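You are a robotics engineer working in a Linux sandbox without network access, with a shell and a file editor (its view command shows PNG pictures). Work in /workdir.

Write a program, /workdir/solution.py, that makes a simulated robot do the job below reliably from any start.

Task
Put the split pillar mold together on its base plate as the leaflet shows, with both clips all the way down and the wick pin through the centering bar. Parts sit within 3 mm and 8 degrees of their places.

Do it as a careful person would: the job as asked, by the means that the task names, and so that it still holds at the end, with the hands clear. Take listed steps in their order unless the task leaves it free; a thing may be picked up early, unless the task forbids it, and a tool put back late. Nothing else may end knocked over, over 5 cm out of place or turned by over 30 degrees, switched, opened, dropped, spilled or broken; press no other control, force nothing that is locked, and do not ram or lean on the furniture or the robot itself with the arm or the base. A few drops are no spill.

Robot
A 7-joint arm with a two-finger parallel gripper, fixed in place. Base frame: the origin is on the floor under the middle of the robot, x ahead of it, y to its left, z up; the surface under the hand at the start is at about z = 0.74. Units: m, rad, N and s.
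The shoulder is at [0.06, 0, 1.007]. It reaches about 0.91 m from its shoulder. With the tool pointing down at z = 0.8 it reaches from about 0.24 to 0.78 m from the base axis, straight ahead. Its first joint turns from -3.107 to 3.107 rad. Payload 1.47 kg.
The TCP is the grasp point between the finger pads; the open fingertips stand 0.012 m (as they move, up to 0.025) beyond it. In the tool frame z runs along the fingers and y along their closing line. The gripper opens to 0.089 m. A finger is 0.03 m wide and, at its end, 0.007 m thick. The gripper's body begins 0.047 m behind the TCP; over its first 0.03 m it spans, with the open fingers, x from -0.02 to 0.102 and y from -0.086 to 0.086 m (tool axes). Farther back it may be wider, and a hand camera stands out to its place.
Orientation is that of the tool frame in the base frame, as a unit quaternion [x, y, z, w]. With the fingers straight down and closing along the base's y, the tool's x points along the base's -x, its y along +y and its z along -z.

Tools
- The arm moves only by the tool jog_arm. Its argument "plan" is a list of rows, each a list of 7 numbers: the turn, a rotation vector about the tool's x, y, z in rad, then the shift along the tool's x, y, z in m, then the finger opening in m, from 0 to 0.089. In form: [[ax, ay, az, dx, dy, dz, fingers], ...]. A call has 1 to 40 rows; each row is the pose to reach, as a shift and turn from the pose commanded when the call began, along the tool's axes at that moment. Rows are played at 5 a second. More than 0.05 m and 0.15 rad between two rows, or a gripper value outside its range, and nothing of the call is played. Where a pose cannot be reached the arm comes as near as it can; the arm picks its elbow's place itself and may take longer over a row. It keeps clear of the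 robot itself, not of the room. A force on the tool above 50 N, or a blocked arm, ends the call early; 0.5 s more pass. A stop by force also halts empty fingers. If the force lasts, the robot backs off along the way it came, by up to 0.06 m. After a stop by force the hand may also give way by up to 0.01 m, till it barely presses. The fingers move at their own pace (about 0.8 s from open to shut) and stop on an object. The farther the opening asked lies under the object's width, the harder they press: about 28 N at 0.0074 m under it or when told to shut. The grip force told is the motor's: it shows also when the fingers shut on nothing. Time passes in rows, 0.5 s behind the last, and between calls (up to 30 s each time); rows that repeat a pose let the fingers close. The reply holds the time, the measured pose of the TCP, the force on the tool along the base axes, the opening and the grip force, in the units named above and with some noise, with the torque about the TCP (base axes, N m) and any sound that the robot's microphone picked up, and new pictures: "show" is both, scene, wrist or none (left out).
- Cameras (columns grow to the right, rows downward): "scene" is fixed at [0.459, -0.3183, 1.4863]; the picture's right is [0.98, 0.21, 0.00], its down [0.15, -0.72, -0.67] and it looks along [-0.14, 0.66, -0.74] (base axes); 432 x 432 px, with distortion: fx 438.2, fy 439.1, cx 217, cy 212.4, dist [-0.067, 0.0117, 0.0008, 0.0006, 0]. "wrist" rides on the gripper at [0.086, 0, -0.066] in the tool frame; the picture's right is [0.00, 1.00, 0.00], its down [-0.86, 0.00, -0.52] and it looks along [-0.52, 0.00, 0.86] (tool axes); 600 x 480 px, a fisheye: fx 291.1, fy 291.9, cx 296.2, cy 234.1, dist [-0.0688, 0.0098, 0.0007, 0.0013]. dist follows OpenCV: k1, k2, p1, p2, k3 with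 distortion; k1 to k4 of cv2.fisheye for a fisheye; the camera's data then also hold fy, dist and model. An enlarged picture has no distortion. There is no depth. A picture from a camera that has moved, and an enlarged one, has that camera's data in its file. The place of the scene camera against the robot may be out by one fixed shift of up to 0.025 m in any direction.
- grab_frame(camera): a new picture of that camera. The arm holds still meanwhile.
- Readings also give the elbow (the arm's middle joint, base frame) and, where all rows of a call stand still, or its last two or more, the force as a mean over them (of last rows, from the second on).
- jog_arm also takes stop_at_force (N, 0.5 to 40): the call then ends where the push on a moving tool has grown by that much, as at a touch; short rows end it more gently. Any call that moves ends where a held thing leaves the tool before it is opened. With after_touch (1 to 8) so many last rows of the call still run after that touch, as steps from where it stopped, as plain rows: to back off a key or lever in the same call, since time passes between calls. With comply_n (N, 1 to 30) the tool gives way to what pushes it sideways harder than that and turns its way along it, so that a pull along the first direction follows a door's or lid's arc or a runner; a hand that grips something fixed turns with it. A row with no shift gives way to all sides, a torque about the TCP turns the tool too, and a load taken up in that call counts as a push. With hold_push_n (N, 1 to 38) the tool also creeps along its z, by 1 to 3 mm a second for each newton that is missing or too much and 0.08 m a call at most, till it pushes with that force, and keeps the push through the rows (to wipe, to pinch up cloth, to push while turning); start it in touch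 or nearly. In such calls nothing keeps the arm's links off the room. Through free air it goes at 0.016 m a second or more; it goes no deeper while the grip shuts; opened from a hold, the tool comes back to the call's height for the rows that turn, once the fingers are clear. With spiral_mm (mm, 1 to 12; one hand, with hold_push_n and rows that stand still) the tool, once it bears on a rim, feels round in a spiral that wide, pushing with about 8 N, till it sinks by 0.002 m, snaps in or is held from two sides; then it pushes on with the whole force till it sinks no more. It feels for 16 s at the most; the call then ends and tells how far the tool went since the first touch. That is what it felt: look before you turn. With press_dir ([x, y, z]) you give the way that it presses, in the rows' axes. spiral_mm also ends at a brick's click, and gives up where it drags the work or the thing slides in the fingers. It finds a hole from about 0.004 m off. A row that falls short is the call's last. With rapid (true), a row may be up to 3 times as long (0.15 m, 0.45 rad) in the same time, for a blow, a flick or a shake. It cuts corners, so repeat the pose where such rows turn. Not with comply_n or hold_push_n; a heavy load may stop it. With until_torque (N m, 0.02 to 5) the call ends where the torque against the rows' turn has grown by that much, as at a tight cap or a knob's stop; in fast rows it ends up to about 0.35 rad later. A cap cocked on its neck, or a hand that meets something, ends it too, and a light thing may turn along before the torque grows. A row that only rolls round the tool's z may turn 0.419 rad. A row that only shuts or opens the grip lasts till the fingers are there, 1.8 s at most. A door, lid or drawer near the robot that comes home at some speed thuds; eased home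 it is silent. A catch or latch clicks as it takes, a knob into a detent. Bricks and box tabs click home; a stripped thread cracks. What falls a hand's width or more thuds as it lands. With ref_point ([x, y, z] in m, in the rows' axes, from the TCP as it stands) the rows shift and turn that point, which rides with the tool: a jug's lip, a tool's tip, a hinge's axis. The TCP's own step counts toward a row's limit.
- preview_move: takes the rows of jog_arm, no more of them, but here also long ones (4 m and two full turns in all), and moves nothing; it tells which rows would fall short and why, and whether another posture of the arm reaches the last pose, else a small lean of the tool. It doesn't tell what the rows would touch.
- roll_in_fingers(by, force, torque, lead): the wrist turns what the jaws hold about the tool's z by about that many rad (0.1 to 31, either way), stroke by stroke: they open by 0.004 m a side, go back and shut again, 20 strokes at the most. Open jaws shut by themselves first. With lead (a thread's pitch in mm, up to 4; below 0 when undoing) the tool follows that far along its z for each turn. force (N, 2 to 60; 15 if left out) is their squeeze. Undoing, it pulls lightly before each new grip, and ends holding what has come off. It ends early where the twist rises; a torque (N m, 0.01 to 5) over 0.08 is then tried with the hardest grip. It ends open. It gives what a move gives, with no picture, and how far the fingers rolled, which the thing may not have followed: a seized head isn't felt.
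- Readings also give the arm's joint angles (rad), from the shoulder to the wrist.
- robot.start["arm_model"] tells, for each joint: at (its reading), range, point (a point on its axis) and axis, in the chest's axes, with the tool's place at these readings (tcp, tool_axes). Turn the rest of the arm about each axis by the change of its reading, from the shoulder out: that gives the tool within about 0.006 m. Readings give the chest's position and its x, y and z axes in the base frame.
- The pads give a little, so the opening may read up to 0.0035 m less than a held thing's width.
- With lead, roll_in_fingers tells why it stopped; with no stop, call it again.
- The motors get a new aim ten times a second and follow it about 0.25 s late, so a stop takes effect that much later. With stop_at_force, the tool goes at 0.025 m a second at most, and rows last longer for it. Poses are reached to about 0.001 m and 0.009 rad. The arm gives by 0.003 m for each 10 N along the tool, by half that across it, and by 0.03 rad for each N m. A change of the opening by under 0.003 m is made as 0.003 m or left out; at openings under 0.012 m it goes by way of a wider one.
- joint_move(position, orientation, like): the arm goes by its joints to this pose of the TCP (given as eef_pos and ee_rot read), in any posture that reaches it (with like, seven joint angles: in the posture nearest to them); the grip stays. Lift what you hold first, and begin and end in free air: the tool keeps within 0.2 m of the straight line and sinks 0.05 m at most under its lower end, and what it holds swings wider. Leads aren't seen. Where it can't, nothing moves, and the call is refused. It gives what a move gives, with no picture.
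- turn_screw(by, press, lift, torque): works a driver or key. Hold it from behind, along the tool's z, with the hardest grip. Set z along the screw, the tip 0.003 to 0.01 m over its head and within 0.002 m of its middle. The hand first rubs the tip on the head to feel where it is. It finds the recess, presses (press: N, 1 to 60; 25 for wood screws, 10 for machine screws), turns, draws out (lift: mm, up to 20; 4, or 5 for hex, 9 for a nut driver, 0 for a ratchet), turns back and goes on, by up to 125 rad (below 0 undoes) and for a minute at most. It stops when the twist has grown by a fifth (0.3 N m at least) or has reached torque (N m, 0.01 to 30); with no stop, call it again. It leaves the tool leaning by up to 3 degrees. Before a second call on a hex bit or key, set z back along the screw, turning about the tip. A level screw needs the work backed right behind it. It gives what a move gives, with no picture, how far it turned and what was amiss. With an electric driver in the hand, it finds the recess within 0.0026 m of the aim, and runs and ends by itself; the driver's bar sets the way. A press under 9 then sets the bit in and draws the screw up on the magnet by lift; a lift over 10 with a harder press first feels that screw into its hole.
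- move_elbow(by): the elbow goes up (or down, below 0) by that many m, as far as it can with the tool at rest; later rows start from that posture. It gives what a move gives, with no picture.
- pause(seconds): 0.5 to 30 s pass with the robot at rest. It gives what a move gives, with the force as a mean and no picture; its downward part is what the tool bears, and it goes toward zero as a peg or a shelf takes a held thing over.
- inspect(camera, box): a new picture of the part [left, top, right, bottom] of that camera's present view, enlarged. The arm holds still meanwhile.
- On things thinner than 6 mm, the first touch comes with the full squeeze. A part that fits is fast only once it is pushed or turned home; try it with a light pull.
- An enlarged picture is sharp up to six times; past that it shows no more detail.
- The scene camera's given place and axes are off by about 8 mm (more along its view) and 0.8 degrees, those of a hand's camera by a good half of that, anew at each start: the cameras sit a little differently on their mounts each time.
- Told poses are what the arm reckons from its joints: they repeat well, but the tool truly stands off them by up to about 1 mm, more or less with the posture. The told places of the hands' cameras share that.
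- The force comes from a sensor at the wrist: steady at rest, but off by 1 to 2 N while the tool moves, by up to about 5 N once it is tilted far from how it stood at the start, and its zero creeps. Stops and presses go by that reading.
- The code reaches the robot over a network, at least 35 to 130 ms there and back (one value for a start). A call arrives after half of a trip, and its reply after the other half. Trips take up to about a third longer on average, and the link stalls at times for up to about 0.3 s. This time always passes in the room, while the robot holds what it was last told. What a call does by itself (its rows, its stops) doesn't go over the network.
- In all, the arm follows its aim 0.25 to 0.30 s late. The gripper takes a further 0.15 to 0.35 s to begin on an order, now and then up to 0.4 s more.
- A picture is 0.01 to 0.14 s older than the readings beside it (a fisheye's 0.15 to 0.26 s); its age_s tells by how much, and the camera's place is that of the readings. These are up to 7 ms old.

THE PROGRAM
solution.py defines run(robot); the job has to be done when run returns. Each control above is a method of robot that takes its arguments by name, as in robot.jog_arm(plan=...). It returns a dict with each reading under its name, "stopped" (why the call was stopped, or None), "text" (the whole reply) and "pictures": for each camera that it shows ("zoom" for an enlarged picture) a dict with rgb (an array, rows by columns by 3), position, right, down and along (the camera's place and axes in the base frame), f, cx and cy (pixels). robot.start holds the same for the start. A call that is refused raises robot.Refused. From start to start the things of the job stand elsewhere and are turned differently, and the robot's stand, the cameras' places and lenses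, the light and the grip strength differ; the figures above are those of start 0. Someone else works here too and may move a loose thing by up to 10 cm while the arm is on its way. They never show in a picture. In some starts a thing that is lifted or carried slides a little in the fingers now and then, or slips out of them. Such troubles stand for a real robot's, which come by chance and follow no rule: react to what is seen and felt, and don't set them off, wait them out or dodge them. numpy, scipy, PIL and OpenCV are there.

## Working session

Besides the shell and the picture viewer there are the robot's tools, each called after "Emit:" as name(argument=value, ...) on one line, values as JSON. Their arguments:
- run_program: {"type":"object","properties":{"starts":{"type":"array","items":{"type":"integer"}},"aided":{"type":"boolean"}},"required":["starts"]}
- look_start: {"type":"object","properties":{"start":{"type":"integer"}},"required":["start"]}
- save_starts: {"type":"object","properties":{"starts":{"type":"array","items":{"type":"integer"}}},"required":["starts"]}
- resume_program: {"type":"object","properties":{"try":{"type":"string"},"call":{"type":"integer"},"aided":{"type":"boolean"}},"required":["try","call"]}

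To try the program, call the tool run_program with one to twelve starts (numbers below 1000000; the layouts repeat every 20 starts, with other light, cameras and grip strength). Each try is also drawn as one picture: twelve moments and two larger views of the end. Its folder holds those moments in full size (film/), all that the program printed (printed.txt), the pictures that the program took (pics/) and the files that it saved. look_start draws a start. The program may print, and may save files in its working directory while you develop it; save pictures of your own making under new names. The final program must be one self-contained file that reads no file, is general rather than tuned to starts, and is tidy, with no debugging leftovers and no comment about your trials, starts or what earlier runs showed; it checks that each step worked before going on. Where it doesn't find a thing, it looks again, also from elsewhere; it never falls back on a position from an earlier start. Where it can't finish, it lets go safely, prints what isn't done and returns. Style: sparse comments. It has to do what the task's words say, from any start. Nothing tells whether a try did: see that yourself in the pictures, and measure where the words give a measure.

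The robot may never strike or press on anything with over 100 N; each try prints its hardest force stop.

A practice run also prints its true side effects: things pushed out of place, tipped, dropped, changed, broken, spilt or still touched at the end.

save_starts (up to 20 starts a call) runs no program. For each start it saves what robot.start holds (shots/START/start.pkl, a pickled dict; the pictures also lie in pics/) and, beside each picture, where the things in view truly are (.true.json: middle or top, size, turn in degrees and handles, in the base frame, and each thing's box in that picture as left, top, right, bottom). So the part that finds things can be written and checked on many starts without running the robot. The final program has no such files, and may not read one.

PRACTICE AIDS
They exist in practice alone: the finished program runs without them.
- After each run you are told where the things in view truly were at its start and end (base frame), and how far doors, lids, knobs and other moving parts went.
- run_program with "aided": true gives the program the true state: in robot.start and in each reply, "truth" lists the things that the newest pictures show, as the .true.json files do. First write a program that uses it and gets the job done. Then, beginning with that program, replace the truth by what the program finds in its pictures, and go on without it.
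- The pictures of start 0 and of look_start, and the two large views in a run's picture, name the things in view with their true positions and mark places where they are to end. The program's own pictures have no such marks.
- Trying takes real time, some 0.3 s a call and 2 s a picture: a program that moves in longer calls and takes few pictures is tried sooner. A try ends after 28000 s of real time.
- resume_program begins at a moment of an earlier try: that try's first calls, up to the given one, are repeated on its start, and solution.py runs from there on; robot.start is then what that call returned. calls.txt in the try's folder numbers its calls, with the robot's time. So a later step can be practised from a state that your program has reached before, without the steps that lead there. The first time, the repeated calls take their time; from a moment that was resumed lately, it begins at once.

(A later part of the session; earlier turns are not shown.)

```bash
cd /workdir/dev; cat p1_core.py p2_fit.py p3_shapes.py
```

```text
"""Assembles the split pillar mold: seal, wick pin, two halves, two clips, collar, centering bar."""
from copy import copy
from itertools import product

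import cv2
import numpy as np
from scipy.ndimage import gaussian_filter1d, maximum_filter1d, minimum_filter1d
from scipy.spatial import cKDTree
from scipy.spatial.transform import Rotation

MM = 1e-3
PI = np.pi
UP = np.array([0.0, 0.0, 1.0])
TABLE = 0.74


# ---------------------------------------------------------------- poses

def pose(p=(0, 0, 0), R=None):
    T = np.eye(4)
    T[:3, 3] = p
    if R is not None:
        T[:3, :3] = R
    return T


def turn(v):
    return cv2.Rodrigues(np.asarray(v, float))[0]


def rotvec(R):
    return Rotation.from_matrix(R[:3, :3]).as_rotvec()


def upright(x, y, z, yaw):
    return pose((x, y, z), turn((0, 0, yaw)))


def nudge(v):
    return pose(v[:3], turn(v[3:6]))


def inv(T):
    return pose(-T[:3, :3].T @ T[:3, 3], T[:3, :3].T)


def apply(T, P):
    return np.asarray(P, float) @ T[:3, :3].T + T[:3, 3]


def shifted(T, d):
    return pose(T[:3, 3] + d, T[:3, :3])


def about(p, D):
    """The motion D, taken about the point p."""
    return pose(p) @ D @ pose(-np.asarray(p, float))


def apart(A, B):
    return np.linalg.norm((A - B)[:2, 3])


def yaw_of(T):
    return np.arctan2(T[1, 0] - T[0, 1], T[0, 0] + T[1, 1])


def wrap(a):
    return (a + PI) % (2 * PI) - PI


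def hand(p, heading, pitch=0.0):
    """Tool pose with the fingers down and the camera looking along `heading`."""
    return pose(p, turn((0, 0, heading)) @ turn((0, pitch, 0)) @ np.diag([-1.0, 1.0, -1.0]))


def heading_of(T):
    return np.arctan2(-T[0, 1], T[1, 1])


# ---------------------------------------------------------------- pictures

class View:
    """A picture, the told pose of its camera and the pose and opening of the hand."""

    def __init__(self, pic, tool=None, opening=None):
        self.rgb = np.ascontiguousarray(pic['rgb'], np.uint8)
        self.h, self.w = self.rgb.shape[:2]
        self.f = np.array([pic['f'], pic.get('fy', pic['f'])], float)
        self.c = np.array([pic['cx'], pic['cy']], float)
        self.dist = pic.get('dist')
        self.fisheye = pic.get('model') == 'fisheye'
        axes = np.stack([pic['right'], pic['down'], pic['along']], 1)
        self.told = pose(pic['position'], Rotation.from_matrix(axes).as_matrix())
        self.cam = self.told
        self.tool = tool
        self.opening = opening

    def pixels(self, Q):
        x, y, z = Q[..., 0], Q[..., 1], Q[..., 2]
        k = self.dist
        if self.fisheye:
            r = np.hypot(x, y) + 1e-12
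            a = np.arctan2(r, z)
            b = a * a
            s = a * (1 + b * (k[0] + b * (k[1] + b * (k[2] + b * k[3])))) / r
            u, v = x * s, y * s
        else:
            z = np.maximum(z, 1e-3)
            u, v = x / z, y / z
            if k is not None:
                b = np.minimum(u * u + v * v, 2.0)
                s = 1 + b * (k[0] + b * (k[1] + b * k[4]))
                u, v = (u * s + 2 * k[2] * u * v + k[3] * (b + 2 * u * u),
                        v * s + k[2] * (b + 2 * v * v) + 2 * k[3] * u * v)
        return np.stack([u, v], -1) * self.f + self.c

    def project(self, P):
        return self.pixels(apply(inv(self.cam), P))

    def inside(self, uv, margin=2):
        ok = ((uv[..., 0] > margin) & (uv[..., 0] < self.w - 1 - margin)
              & (uv[..., 1] > margin) & (uv[..., 1] < self.h - 1 - margin))
        if self.fisheye:
            ok &= np.linalg.norm(uv - self.c, axis=-1) < 0.96 * self.f[0]
        return ok

    def sample(self, uv):
        uv = uv.astype(np.float32)
        return cv2.remap(self.rgb.astype(np.float32), uv[..., 0], uv[..., 1], cv2.INTER_LINEAR,
                         borderMode=cv2.BORDER_REPLICATE)


# ---------------------------------------------------------------- fitting outlines to pictures

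def hull(Q):
    """Indices of the outline of camera-frame points, and that outline on the plane z = 1."""
    xy = (Q[:, :2] / np.maximum(Q[:, 2:], 1e-3)).astype(np.float32)
    idx = cv2.convexHull(xy, returnPoints=False)[:, 0]
    return idx, xy[idx].astype(float)


def covered(Q, corners, margin):
    """Which camera-frame points lie within the outline of the convex body with these corners."""
    if corners[:, 2].max() < 0.01:
        return np.zeros(len(Q), bool)
    _, poly = hull(corners)
    side = np.roll(poly, -1, 0) - poly
    out = np.stack([side[:, 1], -side[:, 0]], 1) / (np.linalg.norm(side, axis=1, keepdims=True) + 1e-12)
    depth = np.maximum(Q[:, 2], 1e-3)
    gap = (Q[:, :2] / depth[:, None]) @ out.T - (poly * out).sum(1)
    return gap.max(1) < margin / depth


def spread(line, step):
    """Evenly spaced points along a polyline, with its direction at each."""
    side = np.diff(line, axis=0)
    length = np.linalg.norm(side, axis=1) + 1e-12
    ends = np.cumsum(length)
    n = max(1, int(round(ends[-1] / step)))
    s = (np.arange(n) + 0.5) * ends[-1] / n
    k = np.searchsorted(ends, s)
    way = side[k] / length[k, None]
    return line[k + 1] - way * (ends[k] - s)[:, None], way


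def edge_points(shape, T, blockers=()):
    """Points on the visible edges of a shape at the pose T in the camera's frame."""
    bodies = [apply(T, b.corners) for b in shape.bodies]
    eye = inv(T)[:3, 3]
    found = []
    for i, body in enumerate(shape.bodies):
        if body.cue is None:
            continue
        idx, _ = hull(bodies[i])
        P, way = spread(body.corners[np.r_[idx, idx[0]]], shape.step)
        keep = (P[:, 2] < body.brim) | (eye[2] < body.brim + 0.02)
        if body.where:
            keep &= body.where(P, way)
        for j in body.behind:
            keep &= ~covered(apply(T, P), bodies[j], 0.3 * MM)
        found.append((P[keep], way[keep], body.cue(eye) if callable(body.cue) else body.cue))
    for line in shape.lines:
        P, way = spread(line.points, line.step or shape.step)
        keep = (eye - P) @ line.facing > 0.05 * np.linalg.norm(eye - P, axis=1)
        for j in line.behind:
            keep &= ~covered(apply(T, P), bodies[j], 0.3 * MM)
        found.append((P[keep], way[keep], line.cue))
    P = np.vstack([f[0] for f in found])
    way = np.vstack([f[1] for f in found])
    cue = np.vstack([np.tile(f[2], (len(f[0]), 1)) for f in found])
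    keep = apply(T, P)[:, 2] > 0.02
    for corners in blockers:
        keep &= ~covered(apply(T, P), corners, 1.0 * MM)
    return P[keep], way[keep], cue[keep]


class Edges:
    """Candidate edges in one picture, searched across the edges of a shape."""
    KEEP = 4

    def __init__(self, view, shape, T, reach, blockers=()):
        P, way, cue = edge_points(shape, T, blockers)
        uv = view.pixels(apply(T, P))
        along = view.pixels(apply(T, P + way * 0.2 * MM)) - uv
        size = np.linalg.norm(along, axis=1)
        self.scale = view.f[0] / np.linalg.norm(apply(T, P), axis=1)
        ok = view.inside(uv, 4) & (size > 0.04 * MM * self.scale)
        self.view, self.P, self.uv, self.scale, cue = view, P[ok], uv[ok], self.scale[ok], cue[ok]
        self.count, self.outside = int(ok.sum()), int((~view.inside(uv, 4)).sum())
        if not self.count:
            return
        along = along[ok] / size[ok, None]
        self.normal = np.stack([along[:, 1], -along[:, 0]], 1)
        pitch = max(0.5, np.median(self.scale) * 0.08 * MM)
        half = int(np.ceil(reach * np.median(self.scale) / pitch)) + 7
        s = np.arange(-half, half + 1) * pitch
        grid = self.uv[:, None] + s[None, :, None] * self.normal[:, None]
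        sideways = np.clip(self.scale * 0.25 * MM, 0.7, 2.5)[:, None, None] * along[:, None]
        profile = view.sample(np.concatenate([grid + k * sideways for k in (-2, -1, 0, 1, 2)]))
        profile = profile.reshape(5, self.count, len(s), 3).mean(0)
        slope = gaussian_filter1d(profile, 2.0, axis=1, order=1, mode='nearest') * 7
        slope /= gaussian_filter1d(profile, 6.0, axis=1, mode='nearest') + 12
        signed = -np.einsum('nsc,nc->ns', slope, cue)
        tint = slope - slope.mean(2, keepdims=True)
        plain = np.sqrt(0.5 * slope.mean(2) ** 2 + 2 * (tint ** 2).sum(2))
        power = np.where(np.abs(cue).sum(1)[:, None] > 0, signed, plain)
        a, b, c = power[:, :-2], power[:, 1:-1], power[:, 2:]
        peak = np.where((b > a) & (b >= c) & (b > 0.035) & view.inside(grid[:, 1:-1]), b, 0)
        peak[:, :3] = peak[:, -3:] = 0
        best = np.argsort(-peak, axis=1)[:, :self.KEEP]
        rows = np.arange(self.count)[:, None]
        bend = np.minimum((a - 2 * b + c)[rows, best], -1e-9)
        self.offset = s[1:-1][best] + np.clip(0.5 * (a - c)[rows, best] / bend, -1, 1) * pitch
        power = peak[rows, best]
        self.weight = power / (power + 0.08) * np.sqrt(power / (power[:, :1] + 1e-9))

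    def moved(self, T):
        return ((self.view.pixels(apply(T, self.P)) - self.uv) * self.normal).sum(1)

    def match(self, T, width):
        """Distance in metres from each point to its likeliest candidate, and that one's weight."""
        miss = (self.offset - self.moved(T)[:, None]) / self.scale[:, None]
        like = self.weight * np.exp(-0.5 * (miss / width) ** 2)
        rows, k = np.arange(self.count), like.argmax(1)
        return miss[rows, k], like[rows, k]


class Fit:
    """Moves the parameters x, from zero, until the shapes lie on the edges in the pictures.

    sights(x) lists (view, shape, pose in the camera's frame, blockers); `play` is the
    expected size of each parameter; `reach` is how far the edges may lie off at first.
    """

    def __init__(self, sights, play, reach, fine=0.25 * MM):
        play = np.asarray(play, float)
        x = np.zeros(len(play))
        width = reach / 2
        for last in (False,) * 8 + (True,):
            last = last or width <= fine
            width = max(width, fine)
            edges = [Edges(v, s, T, 2.5 * width, b) for v, s, T, b in sights(x)]
            used = [i for i, e in enumerate(edges) if e.count]
            if not used:
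                break
            for _ in range(6):
                now = sights(x)
                steps = [sights(x + d) for d in np.eye(len(x)) * 1e-5]
                J = np.vstack([np.stack([(edges[i].moved(s[i][2]) - edges[i].moved(now[i][2]))
                                         / edges[i].scale / 1e-5 for s in steps], 1) for i in used])
                miss, like = map(np.concatenate, zip(*[edges[i].match(now[i][2], width) for i in used]))
                W = like / (2 * width) ** 2
                info = J.T @ (J * W[:, None]) + np.diag(play ** -2.0)
                dx = np.linalg.solve(info, J.T @ (W * miss) - x / play ** 2)
                x = x + dx
                if np.abs(J @ dx).max() < 0.05 * width:
                    break
            if last:
                break
            width *= 0.55
        self.x = x
        self.edges = edges
        self.hits = [e.match(s[2], 1.6 * fine)[1] if e.count else np.zeros(0) for e, s in zip(edges, sights(x))]
        self.count = sum(e.count for e in edges)
        self.framed = self.count / max(1, self.count + sum(e.outside for e in edges))
        self.score = float(np.concatenate(self.hits).mean()) if self.count else 0.0


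# ---------------------------------------------------------------- shapes (mm; origin under the middle)

ANY = np.zeros(3)
BLUER = np.array([-1.0, 0.0, 1.0])
REDDER = np.array([1.0, -1.0, 0.0])
LIGHTER = np.full(3, 0.25)
BRIGHT = np.array([0.0, 0.0, 0.75])


class Body:
    """A convex piece. Its outline is an edge, with the colour change `cue` towards its inside,
    which may depend on the place of the eye.

    Over the height `brim` it is left to the lines on the top face, when that is in view.
    """

    def __init__(self, corners, cue=None, behind=(), where=None, brim=np.inf):
        self.corners = np.asarray(corners, float) * MM
        self.cue, self.behind, self.where, self.brim = cue, behind, where, brim * MM


class Line:
    """An edge on a face, with the colour change `cue` towards its right as seen from outside."""

    def __init__(self, points, cue, facing=UP, behind=(), step=None):
        self.points = np.asarray(points, float) * MM
        self.cue, self.facing, self.behind, self.step = cue, np.asarray(facing, float), behind, step


class Shape:
    def __init__(self, bodies, lines=(), step=2.0):
        self.bodies, self.lines, self.step = bodies, lines, step * MM
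        self.corners = np.vstack([b.corners for b in bodies])
        self.middle = (self.corners.min(0) + self.corners.max(0)) / 2
        self.size = np.linalg.norm(self.corners - self.middle, axis=1).max()

    def lying(self, tip):
        """The pose on the table, with its middle over the origin, after the turn `tip` from upright."""
        T = pose(R=turn(tip))
        return shifted(T, np.r_[-apply(T, self.middle)[:2], TABLE - apply(T, self.corners)[:, 2].min()])


def arc(r, z, start=0.0, end=2 * PI, n=48):
    a = np.linspace(end, start, n + 1)
    return np.stack([r * np.cos(a), r * np.sin(a), np.full(n + 1, float(z))], 1)


def lathe(*profile, start=0.0, end=2 * PI):
    return np.vstack([arc(r, z, start, end) for r, z in profile])


def box(xs, ys, zs, bevel=0.0):
    corners = np.array([(x, y, z) for x in xs for y in ys for z in zs], float)
    if not bevel:
        return corners
    inward = np.sign(corners.mean(0) - corners) * bevel
    return np.vstack([corners + inward * (1 - e) for e in np.eye(3)])


def loop(points, z):
    """A closed outline from its corners, given anticlockwise."""
    return [(x, y, z) for x, y in [*points, points[0]][::-1]]


def plate_shape():
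    top = np.vstack([box((-64.35, 64.35), (-49.5, 49.5), (11.8,)), box((-63.15, 63.15), (-48.3, 48.3), (13,))])
    straight = lambda P, way: (np.abs(P[:, 0]) < 0.061) | (np.abs(P[:, 1]) < 0.046)
    return Shape([Body(top, BLUER, where=straight)], [Line(arc(2, 20), LIGHTER, step=0.8 * MM)], 3)


def seal_shape():
    return Shape([Body(lathe((18.25, 0), (20.2, 1.8), (20.2, 14), (18.25, 16)), REDDER)],
                 [Line(arc(4.25, 14.4), -LIGHTER, step=1.2 * MM), Line(arc(4.25, 1.6)[::-1], -LIGHTER, -UP, step=1.2 * MM)])


def pin_shape():
    shine = lambda eye: BRIGHT if abs(eye[2] - 0.066) < 0.8 * np.hypot(eye[0], eye[1]) else ANY
    return Shape([Body(lathe((2, 10), (2, 126), (0.7, 131.6)), shine, where=lambda P, way: P[:, 2] > 0.02),
                  Body(lathe((13, 8), (13, 10))), Body(lathe((2, 0), (3, 1), (3, 8)), shine, behind=(1,))],
                 [Line(arc(12.22, 10), ANY, behind=(0,), step=1.5 * MM), Line(arc(12.93, 9.2), ANY, behind=(0,), step=1.5 * MM),
                  Line(arc(12.93, 8.5)[::-1], ANY, -UP, behind=(2,), step=1.5 * MM),
                  Line(arc(0.7, 131.6), LIGHTER, step=0.5 * MM)], 4)


def rim_shape():
    lines = [Line([(23.2 * s, 0, 99.7), (21.2 * s, 0, 99.7)][::s], BLUER, step=0.5 * MM) for s in (1, -1)]
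    return Shape([Body(arc(24, 99.7, end=PI))], lines + [Line(arc(23.4, 99.7, end=PI), BLUER, step=1.5 * MM),
                                                         Line(arc(21.0, 99.7, end=PI)[::-1], BLUER, step=1.5 * MM)])


def half_shape():
    tube = Body(lathe((24.2, 0), (24.2, 99), (23.4, 99.7), end=PI), ANY, behind=(1, 2, 3, 4),
                where=lambda P, way: np.hypot(P[:, 0], P[:, 1]) > 0.0233, brim=98)
    flanges, feet, lines = [], [], rim_shape().lines
    for k, s in enumerate((1, -1)):
        flange = np.vstack([box((22 * s, 35.8 * s), (0, 5), (17.5, 75.5)), box((22 * s, 34.1 * s), (0, 1), (86.5,))])
        flanges.append(Body(flange, ANY, behind=(0, 3 + k), where=lambda P, way: np.abs(P[:, 0]) > 0.026))
        feet.append(Body(box((21.4 * s, 40.8 * s), (0, 8), (0, 17.5)), ANY, behind=(0, 1 + k),
                         where=lambda P, way: np.abs(P[:, 0]) > 0.026, brim=17))
        ledge = [(25 * s, 8, 17.5), (40.8 * s, 8, 17.5), (40.8 * s, 0, 17.5), (37 * s, 0, 17.5)][::s]
        lines.append(Line(ledge, BLUER, behind=(0, 1 + k), step=1.2 * MM))
    return Shape([tube, *flanges, *feet], lines, 3)


def clip_shape():
    face = [(-6.35, -8.7), (6.35, -8.7), (6.35, 8.7), (-6.35, 8.7), (-6.35, 4.2), (-2.5, 4.2), (-2.5, 6.1),
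            (3.3, 6.1), (3.3, -6.1), (-2.5, -6.1), (-2.5, -4.2), (-6.35, -4.2)]
    solid = lambda P, way: (P[:, 0] > -0.006) | (np.abs(P[:, 1]) > 0.004)
    slot = [Line([(-6.35, 3.2 * s, 2), (-6.35, 3.2 * s, 56)][::-s], BRIGHT, (-1, 0, 0)) for s in (1, -1)]
    return Shape([Body(box((-6.35, 6.35), (-8.7, 8.7), (0, 57.8)), BLUER, where=solid)],
                 [Line(loop(face, 57.8), BRIGHT, step=1.0 * MM), Line(loop(face, 0)[::-1], BRIGHT, -UP, step=1.0 * MM),
                  *slot], 1.5)


def collar_shape():
    rims = [Line(arc(r, z)[::s], cue, UP * s, step=2.5 * MM)
            for r, cue in ((28.15, ANY), (25.15, -LIGHTER)) for z, s in ((27.5, 1), (0, -1))]
    return Shape([Body(lathe((28.25, 0), (28.25, 27.5)), REDDER, brim=27)], rims, 4)


def throat_shape():
    """The narrowest ring inside the collar, which lies nearer to its lower end."""
    return Shape([Body(lathe((28.25, 0), (28.25, 27.5)))], [Line(arc(20.1, 10.7), ANY, UP * s) for s in (1, -1)])


def bar_shape():
    feet = [Body(box((30 * s, 39.8 * s), (-8, 8), (0, 8)), ANY, behind=(0,)) for s in (1, -1)]
    soles = [Line([(30 * s, -8 * s, 0), (30 * s, 8 * s, 0)], ANY, -UP, step=1.0 * MM) for s in (1, -1)]
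    top = loop([(-39.8, -8), (39.8, -8), (39.8, 8), (-39.8, 8)], 16.7)
    return Shape([Body(box((-39.8, 39.8), (-8, 8), (8, 16.7)), ANY, behind=(1, 2), brim=16), *feet],
                 [*(Line(top[k:k + 2], ANY, step=(3.0 if k % 2 else 1.0) * MM) for k in range(4)),
                  Line(arc(2.95, 16.7), -LIGHTER, step=0.6 * MM),
                  Line(arc(2.95, 8)[::-1], -LIGHTER, -UP, step=0.6 * MM), *soles], 4)


def reach_of_fingers(opening):
    """How far the fingertips stand beyond the TCP; they swing forward as they shut."""
    return np.sqrt(0.055 ** 2 - (opening / 2 - 0.009) ** 2) - 0.030


def finger_bodies(opening):
    w, z = opening / 2 / MM, reach_of_fingers(opening) / MM
    bodies = []
    for s in (1, -1):
        bodies += [box((-15.5, 15.5), (s * w, s * (w + 7)), (z - 38, z)),
                   box((-8, 8), (s * w, s * (w + 13)), (z - 45, z - 8)),
                   np.vstack([box((-13, 13), (s * w, s * (w + 20)), (z - 40,)),
                              box((-13, 13), (s * w, s * (w + 42)), (z - 60, z - 70))])]
    return [b * MM for b in bodies] + [box((-20, 20), (-50, 50), (-47, -70)) * MM]


def hand_boxes(opening):
    """The hand as boxes (low corner, high corner) in the tool's frame; the two fingers come first."""
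    w, z = opening / 2 / MM, reach_of_fingers(opening) / MM
    boxes = [((-15, w, z - 45), (15, w + 13, z)), ((-15, -w - 13, z - 45), (15, -w, z)),
             ((-13, w, z - 75), (13, w + 42, z - 48)), ((-13, -w - 42, z - 75), (13, -w, z - 48)),
             ((-20, -50, -140), (20, 50, -47)), ((20, -30, -140), (115, 30, -55)),
             ((-55, -30, -140), (-20, 30, -100))]
    return np.array(boxes) * MM


def hand_corners(opening):
    """The corners of the hand's boxes, of the fingers first."""
    return np.vstack([box(*zip(low, high)) for low, high in hand_boxes(opening)])


def lattice(low, high, pitch):
    """Points that fill a box, its corners among them."""
    axes = [np.linspace(a, b, 1 + int(np.ceil((b - a) / pitch))) for a, b in zip(low, high)]
    return np.stack(np.meshgrid(*axes), -1).reshape(-1, len(axes))


def columns(shape, T):
    """Points on the upright walls that rise from the table to the outline of each piece of a shape."""
    points = []
    for body in shape.bodies:
        corners = apply(T, body.corners)
        outline = cv2.convexHull(corners[:, :2].astype(np.float32))[:, 0]
        rim, _ = spread(np.vstack([outline, outline[:1]]), 0.007)
        points += [np.c_[rim, np.full(len(rim), z)] for z in np.arange(corners[:, 2].max(), TABLE - 0.015, -0.015)]
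    return np.vstack(points)


def clearance(points, H, boxes):
    """The distance between these points and the boxes of a hand at the pose H."""
    Q = apply(inv(H), points)
    Q = Q[np.linalg.norm(Q, axis=1) < 0.2][:, None]
    out = np.maximum(np.maximum(boxes[:, 0] - Q, Q - boxes[:, 1]), 0)
    return np.linalg.norm(out, axis=2).min(initial=0.1)
```

```bash
cd /workdir/dev; cat p4_arm.py p8_plan.py
```

```text
# ---------------------------------------------------------------- the arm

OPEN = 0.089


class GiveUp(Exception):
    pass


class Slipped(Exception):
    pass


def leaning(T):
    return T[2, 2] > -0.8


def paced(path):
    """Poses along a path, 2 cm or 0.11 rad apart."""
    moves = [np.r_[D[:3, 3], rotvec(D)] for D in (inv(A) @ B for A, B in zip(path, path[1:]))]
    effort = np.cumsum([0] + [max(np.linalg.norm(v[:3]) / 0.02, np.linalg.norm(v[3:]) / 0.11, 1e-6) for v in moves])
    marks = np.interp(np.linspace(0, effort[-1], 2 + int(effort[-1]))[1:-1], effort, np.arange(len(path)))
    return [path[int(m)] @ nudge(moves[int(m)] * (m % 1)) for m in marks] + [path[-1]]


class Chain:
    """The arm's kinematics."""
    SPARE = np.array([[0.15, 0.15, 0.15, 0.35, 0.15, 0.15, 0.15], [-0.15, -0.15, -0.15, -0.1, -0.15, -0.15, -0.15]])

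    def __init__(self, start):
        model = start['arm_model']
        chest = pose(start['chest position'], np.transpose(start['chest axes']))
        self.rest = np.array(model['at'])
        self.axes = np.array(model['axis']) @ chest[:3, :3].T
        self.axes /= np.linalg.norm(self.axes, axis=1, keepdims=True)
        self.points = apply(chest, model['point'])
        self.tool = chest @ pose(model['tcp'], Rotation.from_matrix(np.transpose(model['tool_axes'])).as_matrix())
        self.low, self.high = np.transpose(model['range']) + self.SPARE
        self.shoulder = self.points[0]

    def azimuth(self, p):
        return np.arctan2(p[1] - self.shoulder[1], p[0] - self.shoulder[0])

    def radius(self, p):
        return np.hypot(p[0] - self.shoulder[0], p[1] - self.shoulder[1])

    def around(self, azimuth, radius, z):
        return np.r_[self.shoulder[:2] + radius * np.array([np.cos(azimuth), np.sin(azimuth)]), z]

    def joints(self, q):
        """The pose of the tool, and each joint's axis with a point on it."""
        T = np.eye(4)
        axes, points = np.zeros((2, 7, 3))
        for i in range(7):
            axes[i], points[i] = T[:3, :3] @ self.axes[i], apply(T, self.points[i])
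            R = turn(self.axes[i] * (q[i] - self.rest[i]))
            T = T @ pose(self.points[i] - R @ self.points[i], R)
        return T @ self.tool, axes, points

    def forward(self, q):
        T, axes, points = self.joints(q)
        return T, np.hstack([np.cross(axes, T[:3, 3] - points), 0.2 * axes]).T

    def underside(self, q):
        """Points under the forearm and the wrist."""
        T, axes, points = self.joints(q)
        core = np.vstack([np.linspace(points[3], points[5], 6), points[5] + np.outer((-0.05, 0.05), axes[5]),
                          points[6] - np.outer((0, 0.05, 0.1), T[:3, 2])])
        return np.vstack([core + d for d in box((-0.025, 0.025), (-0.025, 0.025), (-0.05,))])

    def solve(self, T):
        """Joint angles for a tool pose, with the elbow up and room to every limit, or None."""
        az = self.azimuth(T[:3, 3])
        roll = wrap(az - heading_of(T) - PI)
        q = self.refine(T, np.array([az, 0.1, 0, 1.7, 0, 1.3, roll]))
        if q is None and abs(roll) > 2.6:
            s = -np.sign(roll)
            q = self.refine(T, np.array([az + 1.2 * s, -0.6, -0.9 * s, 2.1, -0.5 * s, 1.4, -2.5 * s]))
        return q

    def refine(self, T, seed):
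        q = np.clip(seed, self.low, self.high)
        even = np.diag([0, 0, 1, 0, 1, 0, 0]) * 1e-5 + np.eye(7) * 1e-7
        for _ in range(40):
            X, J = self.forward(q)
            miss = np.r_[T[:3, 3] - X[:3, 3], 0.2 * cv2.Rodrigues(T[:3, :3] @ X[:3, :3].T)[0][:, 0]]
            A, b = J.T @ J + even, J.T @ miss - even @ q
            dq = np.linalg.solve(A, b)
            stuck = ((q <= self.low) & (dq < 0)) | ((q >= self.high) & (dq > 0))
            dq = np.linalg.solve(A + np.diag(stuck * 1e3), b)
            q = np.clip(q + dq * min(1, 0.3 / (np.abs(dq).max() + 1e-9)), self.low, self.high)
            if np.abs(dq).max() < 2e-3:
                break
        return q if np.linalg.norm(miss) < 1.5 * MM else None


class Arm:
    """Moves the hand and takes pictures. `aim` is the last commanded pose, `holding` the width of what is held."""

    def __init__(self, robot):
        self.robot, self.now = robot, robot.start
        self.chain = Chain(robot.start)
        self.aim, self.grip, self.holding = self.tool, OPEN, None
        self.lens = View(robot.start['pictures']['wrist'])
        self.mount = inv(self.tool) @ self.lens.told

    @property
    def tool(self):
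        return pose(self.now['eef_pos'], Rotation.from_quat(self.now['ee_rot']).as_matrix())

    @property
    def force(self):
        return np.array(self.now['ft_force'])

    @property
    def opening(self):
        return self.now['opening']

    def heed(self, reply):
        """Takes in a reply. Returns whether its call ran to its end."""
        self.now = reply
        if self.holding and (self.opening < self.holding - 0.003 or 'left the tool' in (reply['stopped'] or '')):
            self.aim, self.holding = self.tool, None
            raise Slipped
        return not reply['stopped']

    def play(self, path, **options):
        """Passes through these poses in one call. Returns whether it got to the last."""
        steps = [inv(self.aim) @ T for T in path]
        rows = [[*map(float, rotvec(D)), *map(float, D[:3, 3]), self.grip] for D in steps]
        done = self.heed(self.robot.jog_arm(plan=rows, **options))
        T = path[-1]
        way = T[:3, 3] - self.aim[:3, 3]
        if not done and np.linalg.norm(way) > 1e-6:
            share = np.clip((self.tool[:3, 3] - self.aim[:3, 3]) @ way / (way @ way), 0, 1)
            T = self.aim @ nudge(np.r_[steps[-1][:3, 3], rotvec(steps[-1])] * share)
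        astray = np.linalg.norm(self.tool[:3, 3] - T[:3, 3]) > 0.012 and np.linalg.norm(self.force) < 10
        if astray or 'now the measured one' in self.now['text'] or 'out of reach' in self.now['text']:
            T, done = self.tool, False
        self.aim = T
        return done

    def move(self, T=None, grip=None, step=0.04, hold=1, **options):
        """Goes straight to T. Returns whether the move ran to its end."""
        if T is not None and leaning(T) and np.linalg.norm((T - self.aim)[:3, 3]) > 0.035 and not options:
            if not self.follow(paced([self.aim, T])):
                return False
        D = np.eye(4) if T is None else inv(self.aim) @ T
        if grip is not None:
            self.grip, self.holding = float(grip), None
        v = np.r_[D[:3, 3], rotvec(D)]
        n = int(np.clip(np.ceil(max(np.linalg.norm(v[:3]) / step, np.linalg.norm(v[3:]) / 0.12)), 1, 40 - hold))
        return self.play([self.aim @ nudge(v * min(k, n) / n) for k in range(1, n + hold + 1)], **options)

    def follow(self, path):
        """Passes through any number of poses. Returns whether it got to the last.

        A hand that leans far goes by the joints, since jogging would let the elbow drift down.
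        """
        if any(map(leaning, path)):
            for T in path[::-3][::-1]:
                q = self.chain.refine(T, np.array(self.now['joint angles']))
                if q is None or not self.jump(T, q):
                    return False
            return True
        while path:
            turned = [np.linalg.norm(rotvec(inv(self.aim) @ T)) > 1.8 for T in path[:40]]
            n = (turned + [True]).index(True)
            if not self.play(path[:n]):
                return False
            path = path[n:]
        return True

    def lower(self, T, **options):
        """Goes straight to T, slowly, and stops at a touch. Returns whether it got there."""
        for X in paced([self.aim, T])[1:-1:2] if leaning(T) else ():
            if not self.move(X, step=0.005, stop_at_force=10, **options):
                return False
            self.follow([X])
        return self.move(T, step=0.005, stop_at_force=10, **options)

    def push(self, floor, limit, firm):
        """Pushes straight down in small steps, yielding sideways so that nothing is wedged.

        Ends at the force `limit`, or at `firm` once the TCP is down at `floor`. Returns the height over that.
        """
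        zero = self.force
        self.move(shifted(self.aim, UP * (floor - 0.003 - self.aim[2, 3])), step=0.001, stop_at_force=3)
        for _ in range(60):
            force, height = self.force - zero, self.tool[2, 3] - floor
            if force[2] > (firm if height < 0.0012 else limit) or height < -0.003:
                break
            if not self.move(shifted(self.aim, np.r_[force[:2] / 4500, -MM])):
                break
        return self.tool[2, 3] - floor

    def jump(self, T, q):
        """Goes by the joints to T, in the posture q. Returns whether it arrived, or None if that was refused."""
        try:
            done = self.heed(self.robot.joint_move(position=T[:3, 3].tolist(), like=q.tolist(),
                                                   orientation=Rotation.from_matrix(T[:3, :3]).as_quat().tolist()))
        except self.robot.Refused:
            return None
        self.aim = T if done else self.tool
        return done

    def travel(self, T):
        """Goes through free air to T, close to the straight line. Returns whether it arrived."""
        goal = self.chain.solve(T)
        if goal is None:
            return False
        begin, here = np.array(self.now['joint angles']), self.tool[:3, 3]
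        n = int(np.ceil(max(np.abs((goal - begin) / [0.7, 0.7, 0.7, 1.0, 1.0, 1.0, 3.0]).max(), 1e-3)))
        for k in range(1, n):
            q = begin + (goal - begin) * k / n
            p = here + (T[:3, 3] - here) * k / n
            p = self.chain.around(self.chain.azimuth(p), max(self.chain.radius(p), 0.28), p[2])
            W = pose(p, self.chain.forward(q)[0][:3, :3])
            q = self.chain.refine(W, q)
            if q is not None and self.jump(W, q) is False:
                return False
        return bool(self.jump(T, goal))

    def look(self, points, margin=0.01):
        """An enlarged picture from the hand of the region round these points.

        The hand is at rest for it, so this is also where `aim` is put right if the arm has fallen short of it.
        """
        miss = inv(self.aim) @ self.tool
        if np.linalg.norm(rotvec(miss)) > 0.015 or np.linalg.norm(miss[:3, 3]) > 0.003:
            self.aim = self.tool
        self.lens.cam = self.tool @ self.mount
        points = np.atleast_2d(points)
        Q = apply(inv(self.lens.cam), np.vstack([points + d * margin for d in (*np.eye(3), *-np.eye(3))]))
        flat = np.clip(Q[:, :2] / np.maximum(Q[:, 2:], 0.02), -1.2, 1.2)
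        size = np.array([self.lens.w, self.lens.h])
        half = np.clip(np.ptp(flat, axis=0).max() * self.lens.f[0] / 2, 45, size.min() / 2 - 1)
        middle = np.clip(self.lens.pixels(np.r_[(flat.min(0) + flat.max(0)) / 2, 1]), half, size - half)
        reply = self.robot.inspect(camera='wrist', box=[int(c) for c in (*(middle - half), *(middle + half))])
        view = View(reply['pictures']['zoom'], self.tool, self.opening)
        view.cam = self.lens.cam
        return view


# ---------------------------------------------------------------- grips and routes

class Planner:
    """Finds ways to move one part, with everything else standing as the bench knows it."""

    def __init__(self, bench, part, ignoring=None):
        self.bench, self.chain, self.ground, self.part, self.kind = bench, bench.chain, bench.ground, part, part.kind
        self.plate = bench.plate.pose
        others = [p for p in bench.parts if p not in (part, ignoring) and p.pose is not None]
        loose = [(p.kind.shape, p.pose) for p in others if not p.seat]
        built = [(p.kind.shape, p.pose) for p in (bench.plate, *others) if p is bench.plate or p.seat]
        if bench.holder is not None:
            loose.append((HOLDER, bench.holder))
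        self.loose = np.vstack([np.zeros((1, 3))] + [columns(*thing) for thing in loose])
        self.built = np.vstack([columns(*thing) for thing in built])
        self.relief = self.ground.relief([apply(T, b.corners) for shape, T in loose + built for b in shape.bodies])

    def clear(self, corners):
        """Whether the hand's corners stay over the table, the plate and its rim."""
        x, y, z = np.moveaxis(apply(inv(self.plate), corners), -1, 0)
        z = z - 0.013 * ((np.abs(x) < 0.0655) & (np.abs(y) < 0.0505)) - 0.0066 * (np.hypot(x, y) < 0.03)
        return (z[..., :16].min(-1) > 0.0008) & (z[..., 16:].min(-1) > 0.005)

    def risk(self, H, grip, seating=False):
        """The cost of bringing the hand down to H."""
        boxes = hand_boxes(grip.gap)
        room = min(clearance(self.loose, H, boxes), clearance(self.built, H, boxes[2 * seating:]))
        if room < 0.002 or not (seating or self.clear(apply(H, hand_corners(grip.width)))):
            return np.inf
        if seating and clearance(self.built, H, hand_boxes(grip.width)[:2]) < 0.001:
            room = 0.005
        rim = [(x, y, -0.06) for x in (0.07, 0.1, 0.13) for y in (-0.03, 0, 0.03)]
        rim += [(0, s * (grip.gap / 2 + y), -0.04) for s in (1, -1) for y in (0.03, 0.055)]
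        unknown = self.ground.grid.read(self.ground.taken, apply(H, rim)).mean()
        return np.interp(room, (0.002, 0.005, 0.025), (8, 3, 0)) + 6 * unknown

    def strain(self, H, lift):
        """The cost of the arm's posture from H to `lift` over it."""
        postures = [self.chain.solve(shifted(H, UP * z)) for z in (0, lift)]
        if any(q is None for q in postures):
            return np.inf
        if leaning(H):
            under = self.chain.underside(postures[0])
            if (under[:, 2] < self.ground.grid.read(self.relief, under) + 0.008).any() or self.bench.over(H) is None:
                return np.inf
        return 2 * max(abs(q[2]) for q in postures)

    def whim(self):
        """A random cost that grows with the failures, so that the same grip is not tried over and over."""
        return self.bench.chance.random() * 1.5 * len(self.part.misses)

    def to_seat(self, seat, T=None):
        """The cheapest way to take the part, from where it is or from the pose T, to a seat, or None."""
        kind, T = self.kind, self.part.pose if T is None else T
        az = self.chain.azimuth(T[:3, 3])
        options = []
        for grip in kind.grips:
            for pitch in grip.pitches:
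                G = grip.hand(pitch)
                for spin in kind.spins:
                    H = T @ spin @ G
                    if abs(H[2, 1]) < 0.5 and H[2, 2] < -0.5:
                        cost = grip.cost + 10 * abs(pitch) + 10 * abs(H[2, 1]) + 0.2 * np.cos(heading_of(H) - az) ** 2
                        options.append((cost + self.risk(H, grip) + self.whim(), grip, spin, G))
        best = Plan(np.inf, None, None, None)
        for cost, grip, spin, G in sorted(options, key=lambda o: o[0]):
            if cost >= best.cost:
                break
            begin = T @ spin @ G
            cost += self.strain(begin, 0.06)
            if cost >= best.cost:
                continue
            ends = [(self.plate @ seat.pose @ s @ G, s) for s in kind.spins]
            ends = [(self.risk(H, grip, True) + 0.1 * abs(wrap(heading_of(H) - heading_of(begin))), H, s) for H, s in ends]
            for more, H, s in sorted(ends, key=lambda e: e[0]):
                if cost + more < best.cost:
                    more += self.strain(H, seat.free + 0.04)
                if cost + more < best.cost:
                    best = Plan(cost + more, grip, spin @ G, seat.pose @ s @ inv(spin), seat)
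        return best if best.grip else None

    def turnovers(self):
        """Yields grips that can set the part down, with their cost and the hand's pitch at the end."""
        kind, T = self.kind, self.part.pose
        down, ways = -T[2, :3], 12 if kind.round else 2
        for faces in kind.faces:
            for heading in faces.heading + PI / 2 * kind.round + np.arange(ways) * 2 * PI / ways:
                ahead, askew, _ = down @ turn((0, 0, heading))
                for pitch in (0, 0.2, -0.2, -0.35, -0.45, -0.55, 0.4, 0.7, 1.1) if abs(askew) < 0.6 else ():
                    angle = np.arctan2(-ahead, -down[2]) + pitch
                    for quarters in (-1, 1) if kind is PIN else (-1, 0, 1, 2):
                        end = wrap(angle - quarters * (PIN_TILT if kind is PIN else PI / 2))
                        if not -0.56 < end < 1.4:
                            continue
                        X = kind.shape.lying(rotvec(hand(UP, 0, end) @ inv(hand(UP, heading, angle))))
                        G, share = faces.hand(heading, angle, lambda P: self.clear(apply(T, P)) & self.clear(apply(X, P)))
                        if share and clearance(kind.corners, G, hand_boxes(faces.gap)[2:]) > 0.003:
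                            to_go = quarters % 2 if kind.two_ended else abs(quarters)
                            cost = faces.cost + 25 * to_go + 3 * (abs(pitch) + abs(end)) + 10 * abs(askew) - 5 * share
                            yield cost + self.risk(T @ G, faces) + self.whim(), faces, G, X

    def aside(self, keep_off=None):
        """The cheapest way to set the part down on a free spot, as near to upright as one grip allows, or None.

        The pin cannot stand, so it is laid where it can best be taken to its seat from.
        """
        grid, seat = self.ground.grid, next(s for s in self.bench.seats if s.kind is self.kind)
        radius = self.chain.radius((grid.X, grid.Y))
        near = np.hypot(grid.X - self.plate[0, 3], grid.Y - self.plate[1, 3]) < 0.4
        if keep_off is not None:
            near &= np.hypot(grid.X - keep_off[0], grid.Y - keep_off[1]) > 0.15
        spots = self.ground.free_spots(self.relief, near & (np.abs(radius - 0.53) < 0.1), self.kind.shape.size)
        best, onward = Plan(np.inf, None, None, None), {}
        for cost, faces, G, X in sorted(self.turnovers(), key=lambda o: o[0]):
            if cost >= best.cost - 4:
                break
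            cost += self.strain(self.part.pose @ G, 0.06)
            for (rank, spot), swing in product(enumerate(spots), (0, 0.6, -0.6, 1.3, -1.3)):
                T = upright(*spot[:2], 0, self.chain.azimuth(spot) + PI + swing) @ X
                key = rank, swing, X[0, 2] > 0
                more = 0.3 * rank + abs(swing) + 3 * apart(T, self.part.pose) + onward.get(key, 0)
                if cost + more < best.cost:
                    more += self.risk(T @ G, faces)
                if cost + more < best.cost:
                    more += self.strain(T @ G, 0.08)
                if cost + more < best.cost and self.kind is PIN and key not in onward:
                    then = self.to_seat(seat, T)
                    onward[key] = max(0, then.cost - 13) if then else 20
                    more += onward[key]
                if cost + more < best.cost:
                    best = Plan(cost + more, faces, G, T)
        return best if best.grip else None

    def shove(self):
        """The hand's poses at both ends of the best push that gets the part into the open, or None."""
        grid, middle = self.ground.grid, self.part.middle
        body = np.vstack([apply(self.part.pose, lattice(b.corners.min(0), b.corners.max(0), 0.008))
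                          for b in self.kind.shape.bodies])
        things = np.vstack([self.loose, self.built])
        nearest = cKDTree(things[things[:, 2] > body[:, 2].min(), :2])
        room = lambda shift: nearest.query((body + shift)[:, :2], distance_upper_bound=0.1)[0].min(initial=0.05)
        options = []
        for a in np.arange(24) * PI / 12:
            way = np.array([np.cos(a), np.sin(a), 0])
            along, across, _ = ((body - middle) @ turn(UP * a)).T
            behind = middle + way * (along[np.abs(across) < PUSHER.gap / 2 + 0.013].min() - 0.02)
            rub = min(room(way * d) for d in (0.01, 0.02, 0.035, 0.05)) < min(room(0), 0.003)
            end = body + way * 0.06
            if rub or grid.read(self.ground.inland, end).min() < 0.03 or grid.read(self.ground.taken, end).any():
                continue
            for heading, z in product((a, a + PI), TABLE + np.array([0.003, 0.016, 0.023])):
                begin = hand(np.r_[behind[:2], z + reach_of_fingers(PUSHER.gap)], heading)
                cost = 0.2 * (z - TABLE) / MM - 200 * room(way * 0.06) + 30 * abs(self.chain.radius(end.mean(0)) - 0.5)
                cost += max(self.risk(shifted(begin, way * d), PUSHER) for d in np.arange(0, 0.066, 0.013))
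                if z < body[:, 2].max() - 0.003:
                    options.append((cost + self.whim(), begin, shifted(begin, way * 0.065)))
        for cost, *ends in sorted(options, key=lambda o: o[0]):
            if cost + sum(self.strain(H, 0.06) for H in ends) < np.inf:
                return ends
        return None

    def route(self, B):
        """Poses that carry the held part to over the hand pose B, no higher than the things on the way demand."""
        arm, grid = self.bench.arm, self.ground.grid
        A, held = arm.aim, self.bench.in_hand
        boxes = (*hand_boxes(arm.opening), ((-0.12, -0.12, -0.3), (0.12, 0.12, -0.2)))
        points = np.vstack([lattice(low, high, 0.02 if high[2] > -0.1 else 0.04) for low, high in boxes]
                           + [apply(held, lattice(b.corners.min(0), b.corners.max(0), 0.015)) for b in self.kind.shape.bodies])
        way = (B - A)[:3, 3] * (1, 1, 0)
        beside = np.cross(UP, way) / max(np.linalg.norm(way), 0.1)
        t = np.linspace(0, 1, 61)
        short = wrap(heading_of(B) - heading_of(A))
        options = []
        for swing in (short, short - 2 * PI * np.sign(short)):
            lean = rotvec(inv(A) @ upright(0, 0, 0, -swing) @ B)
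            for bulge in (0, 0.04, -0.04, 0.08, -0.08, 0.13, -0.13):
                for first, last in ((0, 1), (0, 0.5), (0.5, 1), (0.3, 0.7)):
                    share = np.clip((t - first) / (last - first), 0, 1)
                    P = A[:3, 3] + np.outer(t, way) + np.outer(np.sin(PI * t) * bulge, beside)
                    path = [pose(p, turn(UP * swing * s) @ A[:3, :3] @ turn(lean * s)) for p, s in zip(P, share)]
                    lifts = [(grid.read(self.relief, Q) - Q[:, 2]).max() for Q in (apply(H, points) for H in path)]
                    z = maximum_filter1d(P[:, 2] + 0.022 + lifts, 5)
                    z[-3:] = np.maximum(z[-3:], B[2, 3])
                    brink = (grid.read(self.ground.inland, P) < 0.05).mean()
                    cost = z.mean() + 0.1 * brink + 0.1 * abs(bulge) + 0.004 * abs(swing) + 0.002 * (last - first < 1)
                    options.append((cost, [pose(np.r_[H[:2, 3], h], H[:3, :3]) for H, h in zip(path, z)]))
        for _, path in sorted(options, key=lambda o: o[0]):
            q = np.array(arm.now['joint angles'])
            limit = max(abs(q[2]), abs(self.chain.solve(B)[2])) + 0.4
            for H in path[::4]:
                q = self.chain.refine(H, q)
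                if q is None or abs(q[2]) > limit:
                    break
            else:
                return paced([A, *path])
        return None
```

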